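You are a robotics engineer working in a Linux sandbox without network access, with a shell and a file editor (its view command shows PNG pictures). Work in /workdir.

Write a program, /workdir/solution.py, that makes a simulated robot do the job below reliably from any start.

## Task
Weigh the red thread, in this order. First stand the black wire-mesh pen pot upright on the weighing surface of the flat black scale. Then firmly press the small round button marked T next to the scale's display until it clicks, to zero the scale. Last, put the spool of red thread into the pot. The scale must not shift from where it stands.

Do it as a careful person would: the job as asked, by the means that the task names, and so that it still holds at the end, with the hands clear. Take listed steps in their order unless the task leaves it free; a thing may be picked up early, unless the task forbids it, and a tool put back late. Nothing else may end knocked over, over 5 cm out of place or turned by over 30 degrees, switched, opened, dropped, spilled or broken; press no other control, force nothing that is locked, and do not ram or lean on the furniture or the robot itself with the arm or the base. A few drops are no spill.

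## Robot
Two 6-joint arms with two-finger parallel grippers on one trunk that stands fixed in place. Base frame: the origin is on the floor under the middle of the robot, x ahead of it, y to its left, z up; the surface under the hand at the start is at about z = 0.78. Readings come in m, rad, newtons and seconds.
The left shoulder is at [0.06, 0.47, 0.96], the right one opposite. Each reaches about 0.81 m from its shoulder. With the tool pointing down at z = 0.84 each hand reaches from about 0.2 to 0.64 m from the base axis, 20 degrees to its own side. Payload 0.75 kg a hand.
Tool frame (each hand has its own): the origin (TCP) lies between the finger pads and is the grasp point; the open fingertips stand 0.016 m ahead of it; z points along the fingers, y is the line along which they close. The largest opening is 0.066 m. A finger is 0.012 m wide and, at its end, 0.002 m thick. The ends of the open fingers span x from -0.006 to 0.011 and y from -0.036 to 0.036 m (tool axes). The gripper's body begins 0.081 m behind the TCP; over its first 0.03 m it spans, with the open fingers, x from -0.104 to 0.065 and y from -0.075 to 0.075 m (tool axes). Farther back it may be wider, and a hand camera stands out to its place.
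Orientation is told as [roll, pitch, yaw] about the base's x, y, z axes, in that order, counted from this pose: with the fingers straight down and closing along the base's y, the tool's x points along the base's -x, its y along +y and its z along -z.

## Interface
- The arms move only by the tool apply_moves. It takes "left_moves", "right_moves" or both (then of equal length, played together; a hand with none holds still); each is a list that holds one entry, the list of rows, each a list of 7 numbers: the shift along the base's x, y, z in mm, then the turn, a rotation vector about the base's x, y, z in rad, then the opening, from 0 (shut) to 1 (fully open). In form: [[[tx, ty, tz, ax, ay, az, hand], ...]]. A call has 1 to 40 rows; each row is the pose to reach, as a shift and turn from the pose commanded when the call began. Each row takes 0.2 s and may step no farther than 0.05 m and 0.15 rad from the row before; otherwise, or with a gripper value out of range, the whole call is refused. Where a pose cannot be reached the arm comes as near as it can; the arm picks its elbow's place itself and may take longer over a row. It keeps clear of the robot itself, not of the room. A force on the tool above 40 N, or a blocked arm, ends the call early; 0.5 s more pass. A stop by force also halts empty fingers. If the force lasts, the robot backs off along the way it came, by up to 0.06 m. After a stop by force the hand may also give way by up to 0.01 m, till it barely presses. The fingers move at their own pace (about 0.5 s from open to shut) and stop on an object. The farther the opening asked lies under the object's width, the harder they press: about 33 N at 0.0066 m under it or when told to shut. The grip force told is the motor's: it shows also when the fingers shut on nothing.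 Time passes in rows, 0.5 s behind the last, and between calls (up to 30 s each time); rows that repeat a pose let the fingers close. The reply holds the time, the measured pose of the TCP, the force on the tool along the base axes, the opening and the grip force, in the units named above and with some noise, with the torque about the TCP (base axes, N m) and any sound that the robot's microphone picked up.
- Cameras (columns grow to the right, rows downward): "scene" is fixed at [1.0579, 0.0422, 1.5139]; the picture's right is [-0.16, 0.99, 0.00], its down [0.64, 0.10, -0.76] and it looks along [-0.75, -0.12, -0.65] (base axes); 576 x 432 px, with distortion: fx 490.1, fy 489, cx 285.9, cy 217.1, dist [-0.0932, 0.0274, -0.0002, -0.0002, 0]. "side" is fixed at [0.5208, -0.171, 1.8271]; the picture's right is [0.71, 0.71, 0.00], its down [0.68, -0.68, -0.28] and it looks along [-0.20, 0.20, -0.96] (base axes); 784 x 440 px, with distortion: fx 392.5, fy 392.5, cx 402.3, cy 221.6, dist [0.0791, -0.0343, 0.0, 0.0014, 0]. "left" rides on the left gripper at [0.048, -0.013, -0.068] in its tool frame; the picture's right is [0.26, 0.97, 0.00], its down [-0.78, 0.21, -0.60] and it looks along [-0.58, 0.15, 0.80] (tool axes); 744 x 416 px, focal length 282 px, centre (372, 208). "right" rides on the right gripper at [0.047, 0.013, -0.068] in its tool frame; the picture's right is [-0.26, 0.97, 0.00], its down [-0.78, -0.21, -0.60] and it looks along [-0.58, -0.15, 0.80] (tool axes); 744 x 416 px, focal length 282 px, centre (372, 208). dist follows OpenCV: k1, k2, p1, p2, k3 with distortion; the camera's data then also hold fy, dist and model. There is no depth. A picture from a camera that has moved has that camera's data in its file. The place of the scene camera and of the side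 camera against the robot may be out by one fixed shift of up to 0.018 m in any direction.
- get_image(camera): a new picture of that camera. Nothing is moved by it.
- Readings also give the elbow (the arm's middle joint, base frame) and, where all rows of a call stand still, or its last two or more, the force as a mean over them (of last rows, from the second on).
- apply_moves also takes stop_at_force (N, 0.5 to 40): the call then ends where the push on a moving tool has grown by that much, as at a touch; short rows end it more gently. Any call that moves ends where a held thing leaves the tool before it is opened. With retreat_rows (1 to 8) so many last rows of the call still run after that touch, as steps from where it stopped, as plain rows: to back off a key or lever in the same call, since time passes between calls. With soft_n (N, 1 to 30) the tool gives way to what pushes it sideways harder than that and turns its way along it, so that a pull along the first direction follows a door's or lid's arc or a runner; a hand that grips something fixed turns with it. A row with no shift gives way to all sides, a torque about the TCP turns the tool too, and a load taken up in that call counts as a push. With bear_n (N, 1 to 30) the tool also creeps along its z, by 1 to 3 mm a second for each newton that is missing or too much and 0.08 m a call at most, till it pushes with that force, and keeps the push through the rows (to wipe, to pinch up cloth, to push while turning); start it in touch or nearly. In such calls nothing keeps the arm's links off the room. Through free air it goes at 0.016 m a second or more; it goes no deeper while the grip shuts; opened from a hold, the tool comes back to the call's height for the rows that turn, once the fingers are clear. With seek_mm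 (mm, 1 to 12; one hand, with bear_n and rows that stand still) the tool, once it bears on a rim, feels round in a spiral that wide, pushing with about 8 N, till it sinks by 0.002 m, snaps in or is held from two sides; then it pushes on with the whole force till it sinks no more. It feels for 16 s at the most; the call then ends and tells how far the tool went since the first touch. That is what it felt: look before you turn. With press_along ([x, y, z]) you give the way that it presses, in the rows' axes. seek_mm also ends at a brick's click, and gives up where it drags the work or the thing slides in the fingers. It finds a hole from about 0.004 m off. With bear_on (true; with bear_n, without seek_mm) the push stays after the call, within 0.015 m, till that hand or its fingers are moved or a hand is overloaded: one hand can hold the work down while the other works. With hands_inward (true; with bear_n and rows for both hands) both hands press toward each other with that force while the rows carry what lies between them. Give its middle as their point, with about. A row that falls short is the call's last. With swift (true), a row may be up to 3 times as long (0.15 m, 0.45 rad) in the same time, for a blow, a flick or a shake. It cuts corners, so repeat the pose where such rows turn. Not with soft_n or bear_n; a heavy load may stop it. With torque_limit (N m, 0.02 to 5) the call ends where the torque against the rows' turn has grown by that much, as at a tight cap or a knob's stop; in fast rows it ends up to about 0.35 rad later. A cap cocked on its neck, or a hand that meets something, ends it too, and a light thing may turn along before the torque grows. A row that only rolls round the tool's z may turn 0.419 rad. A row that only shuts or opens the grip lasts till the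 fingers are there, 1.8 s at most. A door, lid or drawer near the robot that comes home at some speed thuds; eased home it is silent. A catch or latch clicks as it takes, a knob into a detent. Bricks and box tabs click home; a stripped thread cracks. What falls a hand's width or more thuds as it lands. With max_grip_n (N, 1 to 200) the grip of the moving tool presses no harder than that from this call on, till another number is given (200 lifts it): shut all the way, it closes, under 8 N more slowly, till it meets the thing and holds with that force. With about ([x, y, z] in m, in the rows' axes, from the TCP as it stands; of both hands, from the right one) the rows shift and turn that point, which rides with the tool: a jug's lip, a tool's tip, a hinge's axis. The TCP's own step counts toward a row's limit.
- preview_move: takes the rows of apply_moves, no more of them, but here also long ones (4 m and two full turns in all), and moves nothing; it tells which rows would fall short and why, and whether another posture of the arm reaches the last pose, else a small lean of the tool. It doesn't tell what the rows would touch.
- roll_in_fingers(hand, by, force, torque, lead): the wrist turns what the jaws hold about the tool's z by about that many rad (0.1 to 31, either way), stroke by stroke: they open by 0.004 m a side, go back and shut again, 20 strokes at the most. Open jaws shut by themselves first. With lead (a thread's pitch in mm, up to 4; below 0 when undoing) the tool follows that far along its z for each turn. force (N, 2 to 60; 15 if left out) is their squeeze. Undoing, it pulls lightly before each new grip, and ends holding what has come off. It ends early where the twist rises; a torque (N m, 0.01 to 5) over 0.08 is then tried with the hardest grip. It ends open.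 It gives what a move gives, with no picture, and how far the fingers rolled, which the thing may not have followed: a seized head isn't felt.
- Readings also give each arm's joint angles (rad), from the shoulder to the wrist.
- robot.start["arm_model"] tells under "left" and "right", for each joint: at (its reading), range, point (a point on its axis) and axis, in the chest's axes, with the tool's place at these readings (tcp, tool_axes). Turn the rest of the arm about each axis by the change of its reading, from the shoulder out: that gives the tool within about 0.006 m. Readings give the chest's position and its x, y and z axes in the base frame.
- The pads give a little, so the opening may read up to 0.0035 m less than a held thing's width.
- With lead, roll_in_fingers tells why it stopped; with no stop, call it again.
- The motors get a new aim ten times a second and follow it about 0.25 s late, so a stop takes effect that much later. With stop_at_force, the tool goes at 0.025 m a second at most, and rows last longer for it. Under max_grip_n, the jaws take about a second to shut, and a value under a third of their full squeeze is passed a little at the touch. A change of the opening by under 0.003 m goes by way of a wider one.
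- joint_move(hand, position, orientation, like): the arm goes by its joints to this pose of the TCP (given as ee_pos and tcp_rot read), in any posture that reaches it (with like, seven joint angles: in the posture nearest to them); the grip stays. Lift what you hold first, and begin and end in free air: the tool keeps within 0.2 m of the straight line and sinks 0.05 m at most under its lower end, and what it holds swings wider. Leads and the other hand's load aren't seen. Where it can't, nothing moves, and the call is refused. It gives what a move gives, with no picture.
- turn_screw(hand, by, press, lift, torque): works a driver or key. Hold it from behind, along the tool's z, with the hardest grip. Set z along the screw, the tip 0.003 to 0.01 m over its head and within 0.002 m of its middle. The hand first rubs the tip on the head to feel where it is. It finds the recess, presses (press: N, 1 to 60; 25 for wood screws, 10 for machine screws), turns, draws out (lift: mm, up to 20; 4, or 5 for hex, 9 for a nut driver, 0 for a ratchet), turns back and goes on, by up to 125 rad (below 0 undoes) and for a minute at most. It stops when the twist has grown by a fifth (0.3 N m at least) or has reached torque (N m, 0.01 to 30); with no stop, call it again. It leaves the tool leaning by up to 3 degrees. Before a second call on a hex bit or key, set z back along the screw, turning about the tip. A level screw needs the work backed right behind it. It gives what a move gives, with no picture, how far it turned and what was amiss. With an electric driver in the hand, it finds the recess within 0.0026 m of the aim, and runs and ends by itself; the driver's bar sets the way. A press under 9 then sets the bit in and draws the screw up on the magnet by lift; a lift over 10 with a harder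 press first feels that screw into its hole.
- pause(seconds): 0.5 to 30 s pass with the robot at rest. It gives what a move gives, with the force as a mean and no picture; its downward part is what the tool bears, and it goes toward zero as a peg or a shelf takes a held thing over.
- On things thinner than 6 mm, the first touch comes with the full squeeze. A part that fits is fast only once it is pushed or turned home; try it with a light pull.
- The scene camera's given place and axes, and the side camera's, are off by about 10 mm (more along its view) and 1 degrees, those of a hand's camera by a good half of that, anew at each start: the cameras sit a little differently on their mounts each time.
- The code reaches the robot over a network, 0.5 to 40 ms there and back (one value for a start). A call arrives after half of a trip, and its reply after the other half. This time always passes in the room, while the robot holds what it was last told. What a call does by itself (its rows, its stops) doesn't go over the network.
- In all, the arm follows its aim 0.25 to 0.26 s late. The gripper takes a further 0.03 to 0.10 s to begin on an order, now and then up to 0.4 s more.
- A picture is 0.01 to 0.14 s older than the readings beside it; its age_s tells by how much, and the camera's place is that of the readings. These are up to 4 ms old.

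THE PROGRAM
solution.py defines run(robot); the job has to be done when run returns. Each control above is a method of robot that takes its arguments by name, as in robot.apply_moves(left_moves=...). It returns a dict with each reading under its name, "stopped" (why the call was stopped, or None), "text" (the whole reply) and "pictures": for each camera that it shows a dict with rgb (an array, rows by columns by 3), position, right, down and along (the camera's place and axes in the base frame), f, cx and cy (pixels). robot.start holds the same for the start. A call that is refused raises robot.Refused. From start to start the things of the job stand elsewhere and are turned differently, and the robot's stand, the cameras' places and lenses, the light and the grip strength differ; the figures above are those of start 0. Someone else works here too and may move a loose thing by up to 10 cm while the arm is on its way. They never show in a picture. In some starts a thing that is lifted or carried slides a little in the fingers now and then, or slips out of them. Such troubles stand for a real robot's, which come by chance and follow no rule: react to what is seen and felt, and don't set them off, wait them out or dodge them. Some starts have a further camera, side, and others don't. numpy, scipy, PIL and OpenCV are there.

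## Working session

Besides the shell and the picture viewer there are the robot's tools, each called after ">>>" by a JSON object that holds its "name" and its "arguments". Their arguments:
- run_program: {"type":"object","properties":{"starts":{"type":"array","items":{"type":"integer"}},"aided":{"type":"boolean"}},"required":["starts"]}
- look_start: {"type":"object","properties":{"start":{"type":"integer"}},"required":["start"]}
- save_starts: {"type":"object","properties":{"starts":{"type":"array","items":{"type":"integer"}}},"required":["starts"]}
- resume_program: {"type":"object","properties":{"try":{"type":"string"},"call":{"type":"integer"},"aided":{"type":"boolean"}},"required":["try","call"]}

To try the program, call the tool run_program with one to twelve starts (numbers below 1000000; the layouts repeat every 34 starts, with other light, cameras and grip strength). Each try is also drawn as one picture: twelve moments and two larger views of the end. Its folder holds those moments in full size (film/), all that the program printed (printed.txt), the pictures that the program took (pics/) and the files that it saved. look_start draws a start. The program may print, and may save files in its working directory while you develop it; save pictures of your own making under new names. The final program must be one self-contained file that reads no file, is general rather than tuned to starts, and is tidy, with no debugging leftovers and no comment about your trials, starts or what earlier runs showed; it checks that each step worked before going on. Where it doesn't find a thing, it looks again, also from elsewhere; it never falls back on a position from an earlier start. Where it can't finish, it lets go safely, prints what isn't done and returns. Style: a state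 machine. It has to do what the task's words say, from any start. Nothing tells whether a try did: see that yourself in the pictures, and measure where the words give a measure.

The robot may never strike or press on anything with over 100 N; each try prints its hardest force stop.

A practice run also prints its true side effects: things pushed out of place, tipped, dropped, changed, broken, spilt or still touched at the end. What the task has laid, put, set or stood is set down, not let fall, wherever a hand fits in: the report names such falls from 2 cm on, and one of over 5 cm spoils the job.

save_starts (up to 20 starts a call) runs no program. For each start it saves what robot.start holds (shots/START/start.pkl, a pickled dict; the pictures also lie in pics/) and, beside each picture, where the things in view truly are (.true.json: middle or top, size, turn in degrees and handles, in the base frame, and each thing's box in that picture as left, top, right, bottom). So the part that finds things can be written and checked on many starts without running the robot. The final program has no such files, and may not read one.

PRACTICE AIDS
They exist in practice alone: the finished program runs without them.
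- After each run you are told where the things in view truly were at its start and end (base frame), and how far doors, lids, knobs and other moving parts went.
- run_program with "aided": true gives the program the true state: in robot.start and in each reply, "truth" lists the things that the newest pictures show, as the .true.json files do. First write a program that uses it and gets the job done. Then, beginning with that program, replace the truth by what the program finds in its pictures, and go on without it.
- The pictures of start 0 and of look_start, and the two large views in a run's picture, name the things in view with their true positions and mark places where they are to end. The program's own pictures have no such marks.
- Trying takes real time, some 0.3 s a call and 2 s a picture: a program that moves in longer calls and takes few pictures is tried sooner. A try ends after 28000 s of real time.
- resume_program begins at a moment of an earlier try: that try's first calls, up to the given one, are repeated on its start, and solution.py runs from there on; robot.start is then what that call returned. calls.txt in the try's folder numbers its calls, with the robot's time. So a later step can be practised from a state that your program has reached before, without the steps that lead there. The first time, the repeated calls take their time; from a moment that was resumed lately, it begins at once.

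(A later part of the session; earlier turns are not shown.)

```bash
cd /workdir; ls runs | tail -20; cut -c1-210 runs/007_start0/trace.txt | grep -v "^   scale" | head -190
```

```text
003_start0
004_start10
004_start16
004_start19
004_start4
004_start5
004_start7
005_start21
005_start9
006_start16
006_start3
007_start0
007_start1
007_start2
007_start23
007_start30
007_start9
== find_scale #0 cpu 1 pen[385.0, 216.0, 829.0]/t0 red[474.0, -359.0, 801.0]/t0
  #1 l n21 d[-8.7, 454.7, -38.7] g1.00  F [-9.09, -3.24, -6.67] gap 0.066  at [259.2, 539.5, 1056.0] err [-0.8, -0.5, -4.0] w0.378
   find_scale  [0.511, -0.056, 0.815, -0.001, 0.019, 5.088] 0.90/1.00
   find_scale  [0.494, -0.038, 0.795, -0.001, 0.033, 5.11] 0.95/1.00
  #2 r n11 d[-43.9, -24.7, -10.8] g1.00  F [9.56, 8.62, 6.34] gap 0.0659  at [314.8, -242.2, 1038.2] err [0.3, 0.4, -1.9] w0.393
  look 0 #3 pen[385.0, 216.0, 829.0]/t0 red[474.0, -359.0, 801.0]/t0
  #4 r n8 d[50.5, 119.4, -26.3] g1.00  F [-9.48, -12.05, -7.03] gap 0.0659  at [362.5, -126.3, 1012.7] err [-0.5, -0.3, -1.4] w0.467
  look 1 #5 pen[385.0, 216.0, 829.0]/t0 red[474.0, -359.0, 801.0]/t0
   find_scale  [0.52, -0.057, 0.804, 0.038, -0.016, 5.09] 1.00/0.94
  #6 r n6 d[62.8, -38.6, -57.2] g1.00  F [2.33, 2.22, 6.85] gap 0.0659  at [422.4, -162.4, 957.0] err [1.0, -0.6, 0.5] w0.438
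  look 2 #7 pen[385.0, 216.0, 829.0]/t0 red[474.0, -359.0, 801.0]/t0
   find_scale  [0.514, -0.067, 0.799, 0.005, 0.002, 5.091] 0.94/0.85
  #8 r n9 d[-24.8, 68.7, 15.2] g1.00  F [-10.05, -13.41, -4.79] gap 0.0659  at [397.3, -99.2, 966.9] err [-1.2, 0.2, -0.5] w0.486
  look 3 #9 pen[385.0, 216.0, 829.0]/t0 red[474.0, -359.0, 801.0]/t0
   find_scale  [0.514, -0.067, 0.798, 0.019, -0.003, 5.09] 1.00/0.85
== find_pot #9 cpu 11 pen[385.0, 216.0, 829.0]/t0 red[474.0, -359.0, 801.0]/t0
   find_pot  ([381.5, 234.5, 797.5], 'tilt 0.9') 0.93/1.00
   find_pot  ([358.8, 248.0, 782.7], 'tilt 2.1') 0.88/0.76
  #10 r n21 d[-129.1, -448.5, 84.7] g1.00  F [-7.95, 3.34, -10.05] gap 0.0659  at [259.7, -541.2, 1061.5] err [-0.3, -1.2, 1.5] w0.382
  #11 l n18 d[78.7, -386.3, -10.2] g1.00  F [-8.87, 10.65, -6.05] gap 0.066  at [345.2, 157.5, 1042.0] err [1.4, -0.4, -0.2] w0.454
  look 4 #12 pen[385.0, 216.0, 829.0]/t0 red[474.0, -359.0, 801.0]/t0
  #13 l n7 d[26.1, -98.0, -69.0] g1.00  F [-7.84, 11.09, -2.17] gap 0.066  at [371.2, 60.0, 971.9] err [-1.6, -0.0, 0.4] w0.475
  look 5 #14 pen[385.0, 216.0, 829.0]/t0 red[474.0, -359.0, 801.0]/t0
   find_scale  [0.518, -0.087, 0.803, 0.054, -0.067, 5.017] 0.92/0.99
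  #15 l n6 d[-1.6, -69.5, -34.5] g1.00  F [-7.77, 15.7, -0.76] gap 0.066  at [374.8, -5.1, 931.8] err [-0.2, 0.6, 0.8] w0.486
  look 6 #16 pen[385.0, 216.0, 829.0]/t0 red[474.0, -359.0, 801.0]/t0
   find_scale  [0.516, -0.083, 0.796, -0.0, 0.003, 5.089] 0.97/0.98
  #17 l n9 d[66.8, 60.4, -8.2] g1.00  F [-13.98, 12.91, -2.78] gap 0.066  at [438.6, 49.9, 930.3] err [2.1, 0.8, -0.7] w0.493
  look 7 #18 pen[385.0, 216.0, 829.0]/t0 red[474.0, -359.0, 801.0]/t0
   find_scale  [0.519, -0.078, 0.801, 0.018, -0.001, 5.111] 0.86/0.98
  #19 l n14 d[-147.4, 237.7, 51.1] g1.00  F [9.65, -8.98, 2.17] gap 0.066  at [286.7, 280.3, 982.3] err [-1.6, -1.2, 0.1] w0.337
  look 8 #20 pen[385.0, 216.0, 829.0]/t0 red[474.0, -359.0, 801.0]/t0
   find_pot  ([383.0, 208.4, 783.7], 'tilt 0.5') 0.95/0.96
   find_pot  ([382.8, 208.5, 784.0], 'tilt 0.5') 0.95/0.96
== approach_pot #20 cpu 16 pen[385.0, 216.0, 829.0]/t0 red[474.0, -359.0, 801.0]/t0
   route left 16.1 15 [394.0, 36.0, 780.0]
  #21 l n7 d[56.2, -90.7, -51.9] g0.55  F [-9.07, 9.51, -1.63] gap 0.0361  at [342.3, 197.1, 929.6] err [-0.8, -0.6, -1.4] w0.385
  #22 l n3 d[1.6, 0.8, -6.6] g0.55  F [-7.14, 5.82, 1.13] gap 0.0361  at [343.9, 195.7, 926.0] err [-0.3, -0.7, 1.5] w0.386
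  look 9 #23 pen[385.0, 216.0, 829.0]/t0 red[474.0, -359.0, 801.0]/t0
   find_pot  ([383.1, 211.6, 781.8], 'tilt 0.6') 0.83/0.79
   find_pot  ([383.0, 211.5, 781.9], 'tilt 0.6') 0.83/0.80
== grasp_pot #23 cpu 18 pen[385.0, 216.0, 829.0]/t0 red[474.0, -359.0, 801.0]/t0
  #24 l n7 d[4.9, -0.5, -35.6] g0.55  F [1.85, -2.73, 6.79] gap 0.0361  at [352.6, 194.2, 893.6] err [2.4, 1.2, 0.2] w0.379
  look 10 #25 pen[444.0, 136.0, 829.0]/t0 red[474.0, -359.0, 801.0]/t0
   fit_pot  ([383.1, 210.8, 781.5], 'tilt 1.0') 0.06/0.79
== find_pot #25 cpu 18 pen[444.0, 136.0, 829.0]/t0 red[474.0, -359.0, 801.0]/t0
  #26 l n5 d[-3.3, 6.2, 53.5] g0.55  F [-0.98, 0.61, -10.35] gap 0.0361  at [345.9, 202.4, 931.3] err [-0.0, 0.8, 0.3] w0.386
  #27 l n7 d[-66.8, 72.0, 29.5] g1.00  F [10.12, -7.85, 1.19] gap 0.0661  at [283.9, 267.4, 971.7] err [0.7, -2.7, -1.1] w0.317
  look 11 #28 pen[444.0, 136.0, 829.0]/t0 red[474.0, -359.0, 801.0]/t0
   find_pot  ([442.0, 128.3, 783.1], 'tilt 0.5') 0.98/0.74
   find_pot  ([440.9, 129.1, 784.2], 'tilt 0.6') 0.98/0.74
== approach_pot #28 cpu 19 pen[444.0, 136.0, 829.0]/t0 red[474.0, -359.0, 801.0]/t0
   route left 16.5 20 [394.0, 36.0, 780.0]
  #29 l n10 d[115.2, -157.8, -37.9] g0.55  F [-10.15, 11.8, -2.61] gap 0.0357  at [397.4, 118.3, 930.2] err [-1.6, 1.6, -0.8] w0.453
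  #30 l n3 d[7.0, -3.5, -7.9] g0.55  F [-11.4, 11.54, -1.57] gap 0.0357  at [403.1, 113.6, 922.4] err [1.6, -0.9, 0.8] w0.456
  look 12 #31 pen[444.0, 136.0, 829.0]/t0 red[474.0, -359.0, 801.0]/t0
   find_pot  ([443.2, 129.5, 781.1], 'tilt 1.1') 0.81/0.74
   find_pot  ([443.0, 129.5, 781.2], 'tilt 1.1') 0.81/0.74
== grasp_pot #31 cpu 21 pen[444.0, 136.0, 829.0]/t0 red[474.0, -359.0, 801.0]/t0
  #32 l n7 d[4.8, -0.8, -36.0] g0.55  F [2.18, -3.49, 6.52] gap 0.0357  at [410.3, 110.6, 891.7] err [-0.4, 0.8, 0.4] w0.455
  look 13 #33 pen[444.0, 136.0, 829.0]/t0 red[474.0, -359.0, 801.0]/t0
   fit_pot  ([443.3, 129.6, 780.5], 'tilt 1.2') 0.75/0.70
  #34 l n8 d[14.5, -15.3, -37.6] g0.55  F [-10.24, 10.2, 2.32] gap 0.0357  at [423.2, 100.3, 849.6] err [1.4, 0.6, 1.1] w0.459
  look 14 #35 pen[444.0, 136.0, 829.0]/t0 red[474.0, -359.0, 801.0]/t0
   fit_pot  ([442.3, 131.0, 780.4], 'tilt 0.6') 0.71/0.67
  #36 l n5 d[0.0, 0.0, 0.0] g0.00  F [-8.35, 9.41, 2.51] gap 0.0031  at [424.4, 100.5, 849.3]
== carry_pot #36 cpu 21 pen[451.0, 134.0, 833.0]/t6 red[474.0, -359.0, 801.0]/t0
  #37 l n4 d[0.3, -0.0, 42.3] g0.00  F [-1.47, 1.28, -10.48] gap 0.0031  at [422.3, 101.2, 869.7] err [-2.2, 0.6, -1.8] w0.464
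  look 15 #38 pen[449.0, 135.0, 853.0]/t6 red[474.0, -359.0, 801.0]/t0
   fit_held_pot  ([452.8, 131.3, 797.9], 'tilt 3.5') 0.24/0.65
  #39 l n6 d[-34.3, -42.6, -19.3] g0.00  F [-11.41, 14.9, -2.15] gap 0.0031  at [392.1, 57.8, 870.9] err [-0.5, -0.7, -0.6] w0.476
  look 16 #40 pen[425.0, 84.0, 854.0]/t6 red[474.0, -359.0, 801.0]/t0
   fit_held_pot  ([424.3, 81.9, 771.4], 'tilt 1.1') 0.17/0.59
  #41 l n6 d[-30.2, -39.0, 0.3] g0.00  F [-11.29, 15.96, -2.09] gap 0.0031  at [361.9, 18.9, 871.1] err [-0.5, 0.8, -0.4] w0.490
  look 17 #42 pen[400.0, 35.0, 854.0]/t6 red[474.0, -359.0, 801.0]/t0
   fit_held_pot  ([402.0, 33.9, 806.1], 'tilt 6.4') 0.54/0.46
== stand_pot #42 cpu 23 pen[400.0, 35.0, 854.0]/t6 red[474.0, -359.0, 801.0]/t0
  #43 l n3 d[1.4, -1.5, -3.5] g0.00  F [-10.13, 15.57, -1.32] gap 0.0031  at [362.2, 16.9, 868.1] err [-0.2, -1.3, 0.9] w0.492
  #44 l n4 d[-0.0, 6.1, -15.9] g0.00  F [1.85, -3.98, 5.26] gap 0.0031  at [362.9, 19.7, 857.2] err [0.5, 1.5, 0.0] w0.488
  #45 l n4 d[0.0, 0.0, -4.0] g0.00  F [2.82, -3.73, 5.59] gap 0.0031  at [363.6, 20.1, 852.9]
  #46 l n4 d[0.0, 0.0, -4.0] g0.00  F [2.61, -3.15, 5.18] gap 0.0031  at [364.3, 19.4, 849.6]
  #47 l n4 d[0.0, 0.0, -4.0] g0.00  F [2.82, -4.66, 9.38] gap 0.0031  at [365.2, 18.7, 849.0]
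  #48 l n5 d[0.0, 0.0, 0.0] g0.55  F [0.8, -0.81, 4.66] gap 0.0359  at [364.5, 19.7, 845.7]
  #49 l n10 d[-5.1, 21.4, 75.8] g0.55  F [11.18, -15.99, -2.6] gap 0.0359  at [357.0, 38.9, 904.4] err [-1.1, -0.4, 2.4] w0.481
  #50 l n4 d[-2.3, 9.5, 27.3] g0.55  F [2.96, -4.79, -6.26] gap 0.0359  at [352.9, 49.7, 928.0] err [-1.2, 1.4, -3.0] w0.480
  #51 l n23 d[-90.4, 497.4, 109.4] g1.00  F [-7.64, -3.16, -8.74] gap 0.0659  at [261.2, 538.4, 1061.9] err [1.2, -1.6, 1.9] w0.382
== find_pot #51 cpu 23 pen[406.0, 35.0, 829.0]/t0 red[474.0, -359.0, 801.0]/t0
  #52 r n22 d[42.9, 498.9, -68.2] g1.00  F [-6.71, -11.98, -2.5] gap 0.0659  at [312.2, -51.1, 983.3] err [1.1, 0.0, -0.8] w0.458
  look 18 #53 pen[406.0, 35.0, 829.0]/t0 red[474.0, -359.0, 801.0]/t0
   find_pot  ([400.5, 38.5, 782.8], 'tilt 0.5') 0.96/0.98
   find_pot  ([400.3, 38.3, 783.2], 'tilt 0.5') 0.95/0.98
== approach_pot #53 cpu 24 pen[406.0, 35.0, 829.0]/t0 red[474.0, -359.0, 801.0]/t0
   route right 8.9 30 [520.2, -69.4, 798.0]
  #54 r n7 d[49.5, 57.0, -49.3] g0.55  F [-11.11, -13.82, -1.79] gap 0.0359  at [357.0, 12.4, 932.2] err [0.1, 0.6, 1.2] w0.496
  #55 r n4 d[-0.6, 10.0, -16.1] g0.55  F [-10.07, -15.24, -0.69] gap 0.0359  at [358.5, 21.0, 915.5] err [-0.5, 0.6, -0.2] w0.499
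  look 19 #56 pen[406.0, 35.0, 829.0]/t0 red[474.0, -359.0, 801.0]/t0
   find_pot  ([400.2, 37.8, 781.3], 'tilt 0.4') 0.72/0.71
   find_pot  ([396.4, 32.4, 785.3], 'tilt 1.4') 0.46/0.68
== grasp_pot #56 cpu 26 pen[406.0, 35.0, 829.0]/t0 red[474.0, -359.0, 801.0]/t0
  #57 r n6 d[4.4, 14.0, -26.8] g0.55  F [-10.48, -15.74, 0.54] gap 0.0359  at [362.8, 34.6, 886.1] err [0.4, -0.1, -2.2] w0.507
  look 20 #58 pen[406.0, 35.0, 829.0]/t0 red[474.0, -359.0, 801.0]/t0
   fit_pot  ([399.0, 37.3, 779.6], 'tilt 0.6') 0.69/0.71
  #59 r n8 d[4.9, 21.8, -37.7] g0.55  F [-3.99, -7.48, 2.59] gap 0.0359  at [367.5, 59.9, 850.0] err [0.4, 3.8, 2.3] w0.518
  #60 r n3 d[-0.5, -9.5, -7.1] g0.55  F [1.76, 3.36, 3.3] gap 0.0359  at [366.1, 54.4, 846.8] err [-1.1, -1.7, -0.8] w0.518
  look 21 #61 pen[406.0, 35.0, 829.0]/t0 red[474.0, -359.0, 801.0]/t0
   fit_pot  ([400.7, 39.5, 779.9], 'tilt 0.7') 0.57/0.61
  #62 r n5 d[0.0, 0.0, 0.0] g0.00  F [6.69, 10.15, 6.37] gap 0.0059  at [366.4, 53.2, 845.3]
== carry_pot #62 cpu 26 pen[406.0, 34.0, 830.0]/t1 red[474.0, -359.0, 801.0]/t0
  #63 r n5 d[2.2, 2.6, 71.2] g0.00  F [0.42, 0.55, -9.13] gap 0.0059  at [367.3, 51.7, 887.1] err [1.3, -0.8, 1.2] w0.522
  look 22 #64 pen[407.0, 32.0, 871.0]/t2 red[474.0, -359.0, 801.0]/t0
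   fit_held_pot  ([401.4, 35.0, 822.3], 'tilt 1.8') 0.55/0.49
  #65 r n8 d[59.6, -48.8, -6.3] g0.00  F [7.09, 9.15, -6.43] gap 0.0059  at [427.6, 4.5, 885.6] err [-0.8, -0.8, -0.5] w0.515
  look 23 #66 pen[464.0, -19.0, 870.0]/t2 red[474.0, -359.0, 801.0]/t0
   fit_held_pot  ([458.5, -16.4, 820.8], 'tilt 1.6') 0.63/0.39
  #67 r n8 d[65.0, -49.6, -21.6] g0.00  F [-9.14, -7.93, 0.39] gap 0.0059  at [490.3, -43.9, 883.2] err [-2.0, 0.5, -2.6] w0.521
  look 24 #68 pen[524.0, -71.0, 868.0]/t2 red[474.0, -359.0, 801.0]/t0
   fit_held_pot  ([516.2, -71.3, 819.4], 'tilt 1.2') 0.61/0.30
== stand_pot #68 cpu 28 pen[524.0, -71.0, 868.0]/t2 red[474.0, -359.0, 801.0]/t0
  #69 r n3 d[4.0, 1.9, -2.3] g0.00  F [-17.39, -13.99, -1.89] gap 0.0059  at [494.5, -43.6, 881.5] err [0.8, -0.9, -0.0] w0.523
  #70 r n4 d[-4.1, 1.2, -14.7] g0.00  F [4.55, 3.21, 5.04] gap 0.0059  at [494.8, -42.0, 873.3] err [1.1, 0.8, 1.8] w0.522
  #71 r n4 d[0.0, 0.0, -4.0] g0.00  F [4.15, 2.99, 5.16] gap 0.0059  at [494.9, -41.9, 868.5]
  #72 r n4 d[0.0, 0.0, -4.0] g0.00  F [4.44, 3.35, 5.29] gap 0.0059  at [495.0, -41.5, 865.3]
  #73 r n4 d[0.0, 0.0, -4.0] g0.00  F [4.65, 3.62, 8.07] gap 0.0059  at [495.6, -40.7, 864.9]
  #74 r n5 d[0.0, 0.0, 0.0] g0.55  F [4.22, 3.11, 6.31] gap 0.0357  at [495.5, -40.7, 863.1]
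  #75 r n10 d[-15.3, -29.1, 74.4] g0.55  F [15.12, 13.87, -2.5] gap 0.0357  at [479.5, -68.0, 915.9] err [-0.9, -0.7, 1.2] w0.504
== find_pot #75 cpu 28 pen[530.0, -67.0, 847.0]/t0 red[474.0, -359.0, 801.0]/t0
  #76 r n4 d[-4.9, -8.2, 14.0] g0.55  F [15.7, 13.52, -1.92] gap 0.0357  at [474.9, -76.2, 931.3] err [-0.3, -0.5, 0.3] w0.500
  #77 r n7 d[-63.0, -50.9, 44.1] g1.00  F [13.19, 11.8, 1.11] gap 0.0659  at [417.4, -129.7, 982.9] err [0.3, 1.5, -1.2] w0.463
  look 25 #78 pen[530.0, -67.0, 847.0]/t0 red[474.0, -359.0, 801.0]/t0
   find_pot  ([527.3, -62.6, 797.8], 'tilt 0.5') 0.99/0.42
   find_pot  ([525.1, -64.1, 799.2], 'tilt 0.3') 1.00/0.42
== zero_scale #78 cpu 29 pen[530.0, -67.0, 847.0]/t0 red[474.0, -359.0, 801.0]/t0
  #79 r n6 d[10.3, -67.8, -54.0] g1.00  F [13.58, 9.81, 0.33] gap 0.0659  at [423.6, -196.0, 931.1] err [1.6, 0.1, 0.1] w0.409
  #80 r n10 d[24.8, 35.6, -92.2] g1.00  F [-11.49, -8.49, 2.6] gap 0.0659  at [442.3, -165.0, 846.3] err [-2.4, -0.1, -1.7] w0.416
  look 26 #81 pen[530.0, -67.0, 847.0]/t0 red[474.0, -359.0, 801.0]/t0
  #82 r n5 d[0.0, 0.0, 0.0] g0.00  F [-9.97, -7.45, 1.82] gap 0.0  at [445.0, -162.6, 846.7]
  #83 r n7 d[13.3, 15.5, -25.4] g0.00  F [-11.82, -8.75, 3.18] gap 0.0  at [456.5, -149.3, 821.0] err [-1.2, -2.1, 0.4] w0.432
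  look 27 #84 pen[530.0, -67.0, 847.0]/t0 red[474.0, -359.0, 801.0]/t0
  #85 r n4 d[1.1, 2.2, -9.5] g0.00  F [-7.84, -7.03, 4.39] gap 0.0  at [459.3, -145.2, 810.8] err [0.5, 0.9, 0.2] w0.434
  #86 r n4 d[0.0, 0.0, -4.0] g0.00  F [-7.69, -5.61, 4.53] gap 0.0  at [459.9, -144.7, 807.4]
  #87 r n4 d[0.0, 0.0, -4.0] g0.00  F [-5.56, -4.47, 4.73] gap 0.0  at [460.4, -144.6, 803.5]
  #88 r n4 d[0.0, 0.0, -4.0] g0.00  F [0.16, 0.12, 6.27] gap 0.0  at [461.2, -142.9, 802.1]
  #89 r n4 d[0.0, 0.0, -4.0] g0.00  F [-7.11, -5.81, 9.46] gap 0.0 {'heard': 'click'} at [462.5, -142.3, 800.5]
  #90 r n4 d[0.0, 0.0, -4.0] g0.00  F [-6.27, -5.76, 14.22] gap 0.0  at [462.7, -142.5, 799.8]
  #91 r n4 d[0.0, 0.0, -4.0] g0.00  F [-7.08, -6.83, 17.27] gap 0.0  at [463.6, -141.6, 800.4]
  #92 r n6 d[-3.9, -2.3, 46.3] g0.00  F [11.69, 7.95, -7.25] gap 0.0  at [457.3, -147.2, 818.5] err [-1.5, -1.2, -9.1] w0.435
  look 28 #93 pen[530.0, -67.0, 847.0]/t0 red[474.0, -359.0, 801.0]/t0
   shows_zero True
== find_spool #93 cpu 29 pen[530.0, -67.0, 847.0]/t0 red[474.0, -359.0, 801.0]/t0
   find_spools 0 ([446.6, -355.8, 801.5], 'tilt 0.0') 0.88/7.06
  #94 r n11 d[-38.3, -48.4, 100.3] g0.00  F [12.93, 8.9, -2.37] gap 0.0  at [422.3, -191.6, 925.5] err [-5.2, -3.7, -5.5] w0.414
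  #95 r n10 d[-85.0, -170.5, -6.2] g1.00  F [11.41, 5.06, -0.56] gap 0.0658  at [339.5, -365.2, 934.3] err [-0.1, 0.2, 0.5] w0.291
  look 29 #96 pen[530.0, -67.0, 847.0]/t0 red[474.0, -359.0, 801.0]/t0
   find_spools 0 ([481.7, -356.7, 798.7], 'tilt 0.0') 0.94/13.88
   find_spools 1 ([474.0, -272.8, 797.4], 'tilt 0.0') 0.88/13.88
== approach_spool #96 cpu 30 pen[530.0, -67.0, 847.0]/t0 red[474.0, -359.0, 801.0]/t0
  #97 r n7 d[130.7, -0.0, -1.0] g0.76  F [-13.36, -2.26, -3.14] gap 0.0498  at [461.6, -369.2, 929.2] err [-0.7, -1.3, -1.8] w0.423
  #98 r n8 d[7.9, 8.4, -69.3] g0.76  F [3.46, 0.32, 6.2] gap 0.0498  at [474.3, -360.6, 865.1] err [1.6, 1.3, 1.8] w0.415
  look 30 #99 pen[530.0, -67.0, 847.0]/t0 red[474.0, -359.0, 801.0]/t0
   find_spools 0 ([472.4, -358.2, 802.2], 'tilt 0.0') 0.59/29.39
   find_spools 1 ([464.4, -276.2, 798.4], 'tilt 0.0') 0.91/26.49
== find_spool #99 cpu 31 pen[530.0, -67.0, 847.0]/t0 red[474.0, -359.0, 801.0]/t0
  #100 r n7 d[-6.6, -7.6, 83.5] g0.76  F [-1.7, 0.6, -9.39] gap 0.0498  at [464.1, -365.8, 933.1] err [-0.2, 0.6, 2.1] w0.428
  #101 r n6 d[-96.0, 2.7, -11.8] g1.00  F [12.15, 3.02, 1.88] gap 0.0658  at [375.3, -362.9, 932.9] err [0.9, 0.7, -0.9] w0.317
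  look 31 #102 pen[530.0, -67.0, 847.0]/t0 red[474.0, -359.0, 801.0]/t0
   find_spools 0 ([479.8, -356.9, 799.7], 'tilt 0.0') 0.96/15.69
   find_spools 1 ([472.7, -273.3, 797.3], 'tilt 0.0') 0.88/15.76
== approach_spool #102 cpu 31 pen[530.0, -67.0, 847.0]/t0 red[474.0, -359.0, 801.0]/t0
  #103 r n6 d[89.3, 0.4, -3.9] g0.76  F [-13.66, -2.7, -3.55] gap 0.0496  at [457.9, -364.2, 931.8] err [-0.5, -1.5, 0.8] w0.422
  #104 r n8 d[8.6, 5.2, -70.8] g0.76  F [3.93, 0.15, 6.03] gap 0.0496  at [468.8, -357.8, 862.7] err [-0.9, 1.8, -1.6] w0.408
  look 32 #105 pen[530.0, -67.0, 847.0]/t0 red[474.0, -359.0, 801.0]/t0
   find_spools 0 ([472.2, -357.7, 801.5], 'tilt 0.0') 0.75/29.04
   find_spools 1 ([463.4, -277.4, 800.8], 'tilt 0.0') 0.91/29.26
== grasp_spool #105 cpu 31 pen[530.0, -67.0, 847.0]/t0 red[474.0, -359.0, 801.0]/t0
  #106 r n9 d[2.1, -5.1, -26.4] g0.76  F [-7.64, -0.59, 2.14] gap 0.0496  at [468.2, -363.7, 833.1] err [-0.6, -2.6, -1.4] w0.404
  #107 r n3 d[2.9, 5.3, 5.2] g0.76  F [-14.04, -3.59, -0.21] gap 0.0496  at [470.5, -360.3, 836.3] err [1.7, 0.8, 1.8] w0.407
  #108 r n3 d[-5.5, -1.8, -4.9] g0.76  F [5.21, 0.3, 4.52] gap 0.0496  at [468.5, -360.9, 834.1] err [-0.3, 0.2, -0.4] w0.405
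  look 33 #109 pen[530.0, -67.0, 847.0]/t0 red[474.0, -359.0, 801.0]/t0
   find_spools 0 ([472.7, -359.0, 803.5], 'tilt 0.0') 0.93/33.27
  #110 r n7 d[5.1, 2.4, -25.6] g0.76  F [-2.32, -1.54, 4.98] gap 0.0496  at [471.7, -359.1, 807.6] err [-1.1, -0.1, -1.4] w0.404
  look 34 #111 pen[530.0, -67.0, 847.0]/t0 red[474.0, -359.0, 801.0]/t0
   find_spools 0 ([472.3, -358.9, 802.7], 'tilt 0.0') 0.95/40.16
  #112 r n5 d[0.0, 0.0, 0.0] g0.00  F [-6.33, -2.12, 3.96] gap 0.0244  at [471.7, -359.2, 807.6]
== carry_spool #112 cpu 32 pen[530.0, -67.0, 847.0]/t0 red[474.0, -359.0, 801.0]/t0
  #113 r n26 d[0.2, 205.4, 151.6] g0.00  F [-12.73, -9.48, -1.98] gap 0.0244  at [474.2, -152.3, 952.0]
  #114 r n5 d[-1.6, 42.5, 1.3] g0.00  F [-12.76, -11.64, -2.37] gap 0.0244  at [473.1, -109.9, 953.0] err [-0.4, -0.3, 0.8] w0.490
  look 35 #115 pen[530.0, -67.0, 847.0]/t0 red[480.0, -110.0, 947.0]/t18
   find_pot  ([525.2, -71.5, 778.3], 'tilt 0.0') 0.16/0.17
   find_pot  ([507.5, -84.0, 795.3], 'tilt 0.1') 0.17/0.16
== put_spool_in #115 cpu 34 pen[530.0, -67.0, 847.0]/t0 red[480.0, -110.0, 947.0]/t18
```

```bash
cd /workdir; for s in 0 1 2 9 23 30; do echo "#### $s"; cut -c1-170 runs/007_start$s/trace.txt | grep -v "^   scale" | sed -n '/== carry_spool/,$p' | grep -v "^  look" | sed 's/  F \[/ F[/; s/ gap / /'; done
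```

```text
#### 0
== carry_spool #112 cpu 32 pen[530.0, -67.0, 847.0]/t0 red[474.0, -359.0, 801.0]/t0
  #113 r n26 d[0.2, 205.4, 151.6] g0.00 F[-12.73, -9.48, -1.98] 0.0244  at [474.2, -152.3, 952.0]
  #114 r n5 d[-1.6, 42.5, 1.3] g0.00 F[-12.76, -11.64, -2.37] 0.0244  at [473.1, -109.9, 953.0] err [-0.4, -0.3, 0.8] w0.490
   find_pot  ([525.2, -71.5, 778.3], 'tilt 0.0') 0.16/0.17
   find_pot  ([507.5, -84.0, 795.3], 'tilt 0.1') 0.17/0.16
== put_spool_in #115 cpu 34 pen[530.0, -67.0, 847.0]/t0 red[480.0, -110.0, 947.0]/t18
  #116 r n8 d[59.8, 52.5, 1.3] g0.00 F[-18.7, -17.07, -5.61] 0.0244  at [533.1, -57.2, 949.6] err [-0.6, -0.2, -2.6] w0.562
  #117 r n10 d[0.6, -1.2, -61.1] g0.00 F[4.08, 4.56, 6.3] 0.0244  at [533.9, -56.1, 896.5] err [0.1, 0.9, 3.3] w0.547
  #118 r n3 d[0.5, -1.6, -2.5] g0.00 F[-0.63, 0.37, 3.7] 0.0244  at [534.1, -57.3, 893.0] err [0.4, -0.3, -0.2] w0.547
  #119 r n6 d[-0.7, 1.3, -20.5] g0.00 F[4.81, 3.86, 6.27] 0.0244  at [533.4, -57.9, 870.8] err [-0.3, -0.9, -2.4] w0.543
  #121 r n5 d[0.0, 0.0, 0.0] g0.47 F[6.55, 4.83, 5.51] 0.0306  at [533.9, -57.9, 869.8]
  #122 r n13 d[-1.6, 1.3, 116.2] g0.47 F[-1.95, -2.72, -8.73] 0.0306  at [534.1, -55.9, 957.2] err [0.3, 1.0, 5.1] w0.566
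== check_result #122 cpu 35 pen[530.0, -68.0, 847.0]/t0 red[534.0, -81.0, 816.0]/t90
  #123 r n7 d[-89.7, -56.5, -20.7] g1.00 F[14.45, 12.52, 1.83] 0.0658  at [446.5, -110.9, 954.0] err [1.1, 0.9, -0.3] w0.480
   find_pot  ([529.0, -62.0, 798.3], 'tilt 0.4') 0.96/0.43
   find_pot  ([527.6, -62.9, 799.1], 'tilt 0.2') 1.00/0.43
   shows_red_in True
== finish #124 cpu 36 pen[530.0, -68.0, 847.0]/t0 red[534.0, -81.0, 816.0]/t90
  #125 r n22 d[-177.4, -428.1, 77.9] g1.00 F[-5.46, 2.27, -9.04] 0.0658  at [258.9, -541.8, 1060.2] err [-1.1, -1.8, 0.2] w0.382
#### 1
== carry_spool #96 cpu 31 pen[570.0, -211.0, 847.0]/t0 red[557.0, -469.0, 802.0]/t1
  #97 r n26 d[-44.3, 204.3, 142.5] g0.00 F[-12.34, -6.24, -0.9] 0.0262  at [515.4, -268.6, 951.6]
  #98 r n4 d[-4.4, 29.0, 0.7] g0.00 F[-13.95, -6.95, -1.83] 0.0262  at [510.4, -237.8, 951.8] err [-0.9, 1.9, -0.2] w0.466
   find_pot  ([641.3, -206.4, 779.1], 'tilt 0.1') 0.26/0.49
   find_pot  ([568.8, -211.7, 798.6], 'tilt 0.3') 0.49/0.33
== put_spool_in #99 cpu 33 pen[570.0, -211.0, 847.0]/t0 red[512.0, -238.0, 940.0]/t8
  #100 r n8 d[72.3, 30.4, 1.9] g0.00 F[-19.21, -8.93, -4.8] 0.0262  at [582.7, -204.2, 950.8] err [0.1, -0.8, -1.2] w0.538
  #101 r n10 d[-1.3, 0.6, -67.6] g0.00 F[3.0, 2.26, 5.57] 0.0262  at [582.7, -205.2, 887.0] err [0.1, -1.9, -1.0] w0.519
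  #102 r n6 d[-1.0, 3.8, -18.9] g0.00 F[4.13, 1.61, 6.07] 0.0262  at [581.6, -202.5, 868.6] err [-1.0, 0.8, 0.6] w0.515
  #104 r n5 d[0.0, 0.0, 0.0] g0.47 F[4.83, 1.71, 5.3] 0.0318  at [581.5, -202.6, 866.8]
  #105 r n13 d[1.0, -1.2, 115.5] g0.47 F[-1.18, 0.78, -8.65] 0.0318  at [582.6, -202.6, 957.4] err [-0.0, 0.8, 5.4] w0.540
== check_result #105 cpu 34 pen[570.0, -210.0, 847.0]/t0 red[589.0, -199.0, 823.0]/t0
  #106 r n7 d[-108.7, -21.9, -16.7] g1.00 F[16.11, 8.29, 0.27] 0.0661  at [478.1, -226.7, 953.0] err [2.9, -1.0, -4.0] w0.459
   find_pot  ([582.3, -206.0, 789.4], 'tilt 1.2') 0.67/0.51
   find_pot  ([568.6, -209.6, 797.7], 'tilt 0.0') 0.97/0.48
   shows_red_in True
== finish #107 cpu 35 pen[570.0, -210.0, 847.0]/t0 red[589.0, -199.0, 823.0]/t0
  #108 r n18 d[-212.8, -310.1, 91.2] g1.00 F[2.34, 0.25, -8.46] 0.0661  at [258.0, -540.9, 1059.1] err [-2.0, -0.9, -0.9] w0.379
#### 2
== carry_spool #73 cpu 25 pen[533.0, -9.0, 847.0]/t0 red[494.0, -246.0, 802.0]/t1
  #74 r n26 d[-18.5, 191.4, 150.5] g0.00 F[-13.25, -13.52, -1.46] 0.0243  at [483.7, -55.3, 952.2] err [0.0, 0.2, 0.6] w0.500
   find_pot  ([545.4, 11.5, 783.8], 'tilt 0.4') 0.43/0.44
   find_pot  ([533.6, -5.7, 797.1], 'tilt 0.1') 0.68/0.44
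== put_spool_in #75 cpu 27 pen[533.0, -9.0, 847.0]/t0 red[484.0, -58.0, 947.0]/t26
  #76 r n8 d[57.4, 57.0, -0.0] g0.00 F[-19.73, -20.71, -4.89] 0.0243  at [539.7, 2.8, 949.8] err [-2.4, 0.3, -1.2] w0.577
  #77 r n9 d[3.6, -2.8, -57.8] g0.00 F[3.69, 4.3, 5.95] 0.0243  at [542.7, 3.2, 898.9] err [0.6, 0.8, 1.9] w0.566
  #78 r n7 d[-0.4, -0.8, -21.8] g0.00 F[3.93, 4.42, 6.08] 0.0243  at [542.5, 2.1, 876.2] err [0.4, -0.3, -0.8] w0.562
  #80 r n5 d[0.0, 0.0, 0.0] g0.47 F[8.59, 8.49, 6.49] 0.0311  at [543.2, 2.5, 874.2]
  #81 r n12 d[-2.0, -0.0, 114.1] g0.47 F[-3.37, -2.56, -8.84] 0.0313  at [541.8, 2.5, 955.8] err [-0.3, 0.0, 4.8] w0.579
== check_result #81 cpu 28 pen[533.0, -10.0, 847.0]/t0 red[548.0, 6.0, 823.0]/t0
  #82 r n7 d[-91.8, -60.5, -33.6] g1.00 F[15.27, 15.31, 0.41] 0.0661  at [451.2, -58.5, 938.1] err [1.0, 0.6, -0.7] w0.495
   find_pot  ([535.9, -4.1, 797.3], 'tilt 0.6') 0.96/0.55
   find_pot  ([534.8, -4.8, 797.7], 'tilt 0.3') 0.94/0.56
   shows_red_in True
== finish #83 cpu 29 pen[533.0, -10.0, 847.0]/t0 red[548.0, 6.0, 823.0]/t0
  #84 r n24 d[-184.0, -480.3, 96.4] g1.00 F[-7.86, 3.15, -9.24] 0.0661  at [256.9, -539.3, 1059.8] err [-3.1, 0.7, -0.2] w0.379
#### 9
== carry_spool #95 cpu 30 pen[470.0, -181.0, 847.0]/t0 red[410.0, -466.0, 801.0]/t0
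  #96 r n26 d[2.5, 201.7, 149.0] g0.00 F[-12.31, -7.34, -3.92] 0.0248  at [414.8, -264.7, 952.5]
  #97 r n5 d[-1.3, 41.9, -0.1] g0.00 F[-12.1, -8.02, -2.69] 0.0248  at [412.8, -224.5, 952.1] err [-0.9, -1.9, 0.5] w0.440
   find_pot  ([511.5, -210.9, 781.9], 'tilt 0.0') 0.14/0.28
   find_pot  ([482.5, -198.8, 798.6], 'tilt 0.0') 0.46/0.16
== put_spool_in #98 cpu 32 pen[470.0, -181.0, 847.0]/t0 red[411.0, -224.0, 946.0]/t7
  #99 r n8 d[65.6, 46.5, 1.8] g0.00 F[-15.23, -11.26, -5.08] 0.0248  at [479.8, -176.1, 952.1] err [0.6, 0.6, 0.5] w0.515
  #100 r n11 d[-1.3, -2.3, -71.9] g0.00 F[2.94, 2.28, 5.98] 0.0248  at [478.6, -177.0, 883.8] err [-0.7, -0.3, -0.9] w0.490
  #101 r n6 d[1.3, -0.2, -19.0] g0.00 F[2.94, 3.09, 5.91] 0.0248  at [478.9, -175.9, 864.0] err [-0.3, 0.8, -0.7] w0.487
  #103 r n5 d[0.0, 0.0, 0.0] g0.47 F[4.15, 2.21, 0.53] 0.031  at [478.1, -175.8, 863.4]
  #104 r n14 d[1.8, -1.5, 113.2] g0.47 F[-1.01, -0.19, -8.95] 0.031  at [481.3, -178.3, 954.3] err [2.0, -1.6, 2.6] w0.513
== check_result #104 cpu 34 pen[470.0, -181.0, 847.0]/t0 red[480.0, -166.0, 823.0]/t0
  #105 r n6 d[-94.2, -15.1, -8.3] g1.00 F[12.97, 9.54, 2.16] 0.0658  at [391.3, -192.8, 959.4] err [0.3, 0.9, -0.6] w0.435
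   find_pot  ([475.3, -181.2, 796.7], 'tilt 0.0') 0.93/0.42
   find_pot  ([473.4, -181.9, 798.0], 'tilt 0.2') 0.96/0.42
   shows_red_in True
== finish #106 cpu 34 pen[470.0, -181.0, 847.0]/t0 red[480.0, -166.0, 823.0]/t0
  #107 r n18 d[-124.8, -340.6, 85.4] g1.00 F[-6.37, 3.07, -9.54] 0.0658  at [259.6, -540.6, 1060.7] err [-0.4, -0.6, 0.7] w0.382
#### 23
== carry_spool #99 cpu 31 pen[453.0, -163.0, 847.0]/t0 red[421.0, -372.0, 802.0]/t0
  #100 r n23 d[-34.8, 162.6, 146.6] g0.00 F[-13.75, -10.14, -5.13] 0.0249  at [391.7, -213.9, 949.5] err [-0.6, 0.8, -1.4] w0.471
   find_pot  ([475.6, -156.3, 783.5], 'tilt 0.2') 0.75/0.28
   find_pot  ([458.1, -164.3, 799.1], 'tilt 0.0') 0.90/0.23
== put_spool_in #101 cpu 33 pen[453.0, -163.0, 847.0]/t0 red[383.0, -215.0, 943.0]/t10
  #102 r n8 d[66.4, 46.6, 3.3] g0.00 F[-18.52, -13.49, -6.89] 0.0249  at [456.4, -165.4, 950.6] err [0.1, 0.4, -0.4] w0.544
  #103 r n11 d[-0.8, -2.3, -72.8] g0.00 F[4.26, 4.01, 6.22] 0.0249  at [457.0, -166.0, 882.9] err [0.7, -0.3, 0.9] w0.524
  #104 r n7 d[-1.2, 1.0, -20.9] g0.00 F[5.01, 2.96, 6.06] 0.0249  at [455.9, -166.9, 860.3] err [-0.4, -1.1, -1.7] w0.516
  #106 r n5 d[0.0, 0.0, 0.0] g0.47 F[0.6, 0.41, 4.22] 0.0305  at [455.8, -167.0, 861.1]
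  #107 r n14 d[0.4, 2.6, 115.1] g0.47 F[-2.22, -2.25, -9.43] 0.0306  at [456.5, -163.8, 953.0] err [0.2, 1.9, 2.0] w0.545
== check_result #107 cpu 35 pen[451.0, -164.0, 847.0]/t0 red[454.0, -173.0, 823.0]/t0
  #108 r n6 d[-74.9, -34.0, -16.7] g1.00 F[13.1, 9.58, 1.76] 0.0659  at [386.7, -194.3, 952.6] err [1.7, -1.1, 0.8] w0.427
   find_pot  ([459.6, -163.2, 797.3], 'tilt 0.3') 0.94/0.45
   find_pot  ([458.3, -163.9, 798.1], 'tilt 0.2') 0.98/0.46
   shows_red_in True
== finish #109 cpu 35 pen[451.0, -164.0, 847.0]/t0 red[454.0, -173.0, 823.0]/t0
  #110 r n18 d[-120.1, -333.8, 95.3] g1.00 F[-7.6, 3.63, -10.01] 0.0659  at [259.0, -539.8, 1056.9] err [-1.0, 0.2, -3.1] w0.378
#### 30
== carry_spool #101 cpu 31 pen[584.0, -85.0, 847.0]/t0 red[479.0, -302.0, 802.0]/t1
  #102 r n25 d[47.6, 177.1, 154.4] g0.00 F[-15.85, -12.58, -3.28] 0.0245  at [527.7, -123.2, 951.3] err [0.6, 0.6, -0.1] w0.519
   find_pot  ([593.3, -72.1, 785.4], 'tilt 0.3') 0.28/0.32
   find_pot  ([583.5, -82.6, 796.6], 'tilt 0.2') 0.42/0.31
== put_spool_in #103 cpu 32 pen[584.0, -85.0, 847.0]/t0 red[531.0, -125.0, 947.0]/t18
  #104 r n8 d[63.5, 47.4, 2.6] g0.00 F[-16.0, -12.72, -2.74] 0.0245  at [589.9, -75.7, 950.1] err [-1.5, 0.5, -1.3] w0.594
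  #105 r n10 d[1.9, -2.3, -62.8] g0.00 F[5.01, 4.15, 6.1] 0.0245  at [591.3, -76.3, 891.9] err [-0.1, -0.2, -0.4] w0.579
  #106 r n6 d[0.1, 0.2, -19.5] g0.00 F[3.78, 3.75, 6.07] 0.0245  at [591.9, -75.7, 873.4] err [0.5, 0.4, 1.0] w0.575
  #108 r n5 d[0.0, 0.0, 0.0] g0.47 F[3.89, 2.8, 5.75] 0.0308  at [591.9, -75.9, 872.8]
  #109 r n12 d[-0.2, 0.6, 83.5] g0.47 F[-26.38, -20.63, -6.93] 0.0308  at [591.7, -78.2, 950.3] err [0.3, -2.0, -1.1] w0.594
== check_result #109 cpu 34 pen[585.0, -84.0, 847.0]/t0 red[591.0, -77.0, 823.0]/t0
  #110 r n7 d[-116.2, -46.1, 4.2] g1.00 F[15.69, 12.34, -0.29] 0.0654  at [481.6, -119.9, 944.1] err [0.6, 1.7, 1.5] w0.477
   find_pot  ([587.4, -79.5, 797.4], 'tilt 0.7') 0.98/0.62
   find_pot  ([586.3, -80.0, 797.8], 'tilt 0.5') 0.99/0.62
   shows_red_in True
== finish #111 cpu 34 pen[585.0, -84.0, 847.0]/t0 red[591.0, -77.0, 823.0]/t0
  #112 r n22 d[-212.0, -423.6, 88.4] g1.00 F[1.13, 0.68, -8.14] 0.0654  at [259.8, -541.5, 1059.3] err [-0.2, -1.5, -0.7] w0.381
```

```bash
cd /workdir; for s in 0 1 2 9 23 30; do echo "#### $s"; grep -E "fit_held_pot|route|shows_zero|== stand_pot|== zero_scale" runs/007_start$s/trace.txt | cut -c1-120; done; ls runs/007_start0 runs/007_start0/film; cat runs/007_start0/printed.txt
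```

```text
#### 0
   route left 16.1 15 [394.0, 36.0, 780.0]
   route left 16.5 20 [394.0, 36.0, 780.0]
   fit_held_pot  ([452.8, 131.3, 797.9], 'tilt 3.5') 0.24/0.65
   fit_held_pot  ([424.3, 81.9, 771.4], 'tilt 1.1') 0.17/0.59
   fit_held_pot  ([402.0, 33.9, 806.1], 'tilt 6.4') 0.54/0.46
== stand_pot #42 cpu 23 pen[400.0, 35.0, 854.0]/t6 red[474.0, -359.0, 801.0]/t0
   route right 8.9 30 [520.2, -69.4, 798.0]
   fit_held_pot  ([401.4, 35.0, 822.3], 'tilt 1.8') 0.55/0.49
   fit_held_pot  ([458.5, -16.4, 820.8], 'tilt 1.6') 0.63/0.39
   fit_held_pot  ([516.2, -71.3, 819.4], 'tilt 1.2') 0.61/0.30
== stand_pot #68 cpu 28 pen[524.0, -71.0, 868.0]/t2 red[474.0, -359.0, 801.0]/t0
== zero_scale #78 cpu 29 pen[530.0, -67.0, 847.0]/t0 red[474.0, -359.0, 801.0]/t0
   shows_zero True
#### 1
   route left 12.1 20 [414.0, 0.0, 780.0]
   fit_held_pot  ([489.7, 133.3, 803.1], 'tilt 4.5') 0.56/0.58
   fit_held_pot  ([447.2, 68.0, 806.5], 'tilt 5.7') 0.64/0.56
   fit_held_pot  ([414.5, -6.5, 796.2], 'tilt 4.8') 0.65/0.62
== stand_pot #36 cpu 22 pen[401.0, -5.0, 845.0]/t5 red[556.0, -470.0, 801.0]/t0
   route right 1.7 25 [561.4, -210.0, 798.0]
   fit_held_pot  ([403.3, 5.3, 818.0], 'tilt 5.2') 0.67/0.53
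   fit_held_pot  ([454.9, -66.2, 815.9], 'tilt 7.3') 0.66/0.55
   fit_held_pot  ([505.3, -141.1, 825.8], 'tilt 7.0') 0.75/0.38
   fit_held_pot  ([556.5, -209.7, 824.9], 'tilt 5.7') 0.77/0.29
== stand_pot #63 cpu 28 pen[561.0, -213.0, 871.0]/t6 red[556.0, -470.0, 801.0]/t0
== zero_scale #71 cpu 29 pen[570.0, -211.0, 847.0]/t0 red[556.0, -470.0, 801.0]/t0
   shows_zero True
#### 2
   route left 19.7 35 [534.3, -13.6, 798.0]
   fit_held_pot  ([464.7, 331.7, 811.2], 'tilt 3.2') 0.31/0.51
   fit_held_pot  ([478.1, 237.5, 791.6], 'tilt 1.8') 0.20/0.64
   fit_held_pot  ([504.1, 156.8, 818.1], 'tilt 0.9') 0.26/0.47
   fit_held_pot  ([530.8, 58.6, 820.9], 'tilt 7.3') 0.56/0.31
   fit_held_pot  ([531.0, -15.0, 826.5], 'tilt 11.3') 0.79/0.23
== stand_pot #38 cpu 22 pen[533.0, -10.0, 873.0]/t11 red[494.0, -246.0, 801.0]/t0
== zero_scale #48 cpu 23 pen[533.0, -9.0, 847.0]/t0 red[494.0, -246.0, 801.0]/t0
   shows_zero True
#### 9
   route left 8.9 20 [350.0, 0.0, 780.0]
   fit_held_pot  ([429.3, 159.1, 791.1], 'tilt 4.2') 0.15/0.56
   fit_held_pot  ([397.5, 77.4, 805.2], 'tilt 3.9') 0.29/0.53
   fit_held_pot  ([354.6, -0.8, 804.3], 'tilt 2.7') 0.19/0.54
== stand_pot #34 cpu 22 pen[350.0, -8.0, 856.0]/t7 red[410.0, -467.0, 801.0]/t0
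   route right 0.3 15 [461.9, -181.0, 798.0]
   fit_held_pot  ([354.9, -11.6, 822.3], 'tilt 2.2') 0.74/0.59
   fit_held_pot  ([388.5, -74.9, 813.7], 'tilt 3.7') 0.72/0.48
   fit_held_pot  ([427.5, -123.3, 822.1], 'tilt 3.0') 0.68/0.32
   fit_held_pot  ([456.9, -178.9, 824.7], 'tilt 4.5') 0.79/0.23
== stand_pot #61 cpu 27 pen[463.0, -178.0, 872.0]/t4 red[410.0, -467.0, 801.0]/t0
== zero_scale #70 cpu 28 pen[470.0, -181.0, 847.0]/t0 red[410.0, -467.0, 801.0]/t0
   shows_zero True
#### 23
   route left 9.3 20 [346.0, 0.0, 780.0]
   fit_held_pot  ([517.3, 122.4, 799.5], 'tilt 0.6') 0.72/0.55
   fit_held_pot  ([459.2, 82.3, 799.6], 'tilt 0.9') 0.74/0.55
   fit_held_pot  ([401.2, 43.4, 804.5], 'tilt 1.0') 0.73/0.54
   fit_held_pot  ([345.2, 0.5, 804.2], 'tilt 1.0') 0.69/0.54
== stand_pot #36 cpu 22 pen[338.0, 12.0, 853.0]/t0 red[421.0, -370.0, 801.0]/t0
   route right 0.5 20 [447.1, -169.0, 798.0]
   fit_held_pot  ([343.6, 4.2, 786.7], 'tilt 2.7') 0.17/0.66
   fit_held_pot  ([387.9, -52.1, 791.6], 'tilt 1.8') 0.17/0.54
   fit_held_pot  ([431.0, -102.6, 813.5], 'tilt 6.8') 0.31/0.36
   fit_held_pot  ([448.3, -168.4, 799.1], 'tilt 7.3') 0.24/0.28
== stand_pot #63 cpu 28 pen[451.0, -165.0, 874.0]/t7 red[421.0, -370.0, 801.0]/t0
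== zero_scale #74 cpu 29 pen[453.0, -163.0, 847.0]/t0 red[421.0, -370.0, 801.0]/t0
   shows_zero True
#### 30
   route left 23.9 25 [422.0, 44.0, 780.0]
   fit_held_pot  ([522.0, 88.5, 801.1], 'tilt 4.2') 0.51/0.48
   fit_held_pot  ([475.8, 62.2, 800.8], 'tilt 4.0') 0.60/0.49
   fit_held_pot  ([422.4, 44.4, 806.0], 'tilt 4.4') 0.62/0.49
== stand_pot #36 cpu 22 pen[414.0, 48.0, 854.0]/t5 red[478.0, -302.0, 801.0]/t0
   route right 14.1 30 [568.4, -86.3, 798.0]
   fit_held_pot  ([404.7, 43.8, 789.3], 'tilt 1.7') 0.18/0.58
   fit_held_pot  ([469.8, 2.3, 792.7], 'tilt 1.4') 0.25/0.41
   fit_held_pot  ([517.2, -50.9, 795.9], 'tilt 7.0') 0.26/0.29
   fit_held_pot  ([570.3, -86.9, 793.2], 'tilt 3.2') 0.24/0.26
== stand_pot #63 cpu 27 pen[582.0, -84.0, 873.0]/t7 red[478.0, -302.0, 801.0]/t0
== zero_scale #73 cpu 28 pen[584.0, -85.0, 847.0]/t0 red[478.0, -302.0, 801.0]/t0
   shows_zero True
runs/007_start0:
calls.txt
film
film.png
log.pkl
pics
printed.txt
solution.py
trace.txt

runs/007_start0/film:
00_0s.png
01_20s.png
02_43s.png
03_57s.png
04_75s.png
05_86s.png
06_108s.png
07_123s.png
08_146s.png
09_164s.png
10_197s.png
11_215s.png
fisc fipo appo grpo fipo appo grpo capo stpo fipo appo grpo capo stpo fipo zesc fisp apsp fisp apsp grsp casp puspin chre finish
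```

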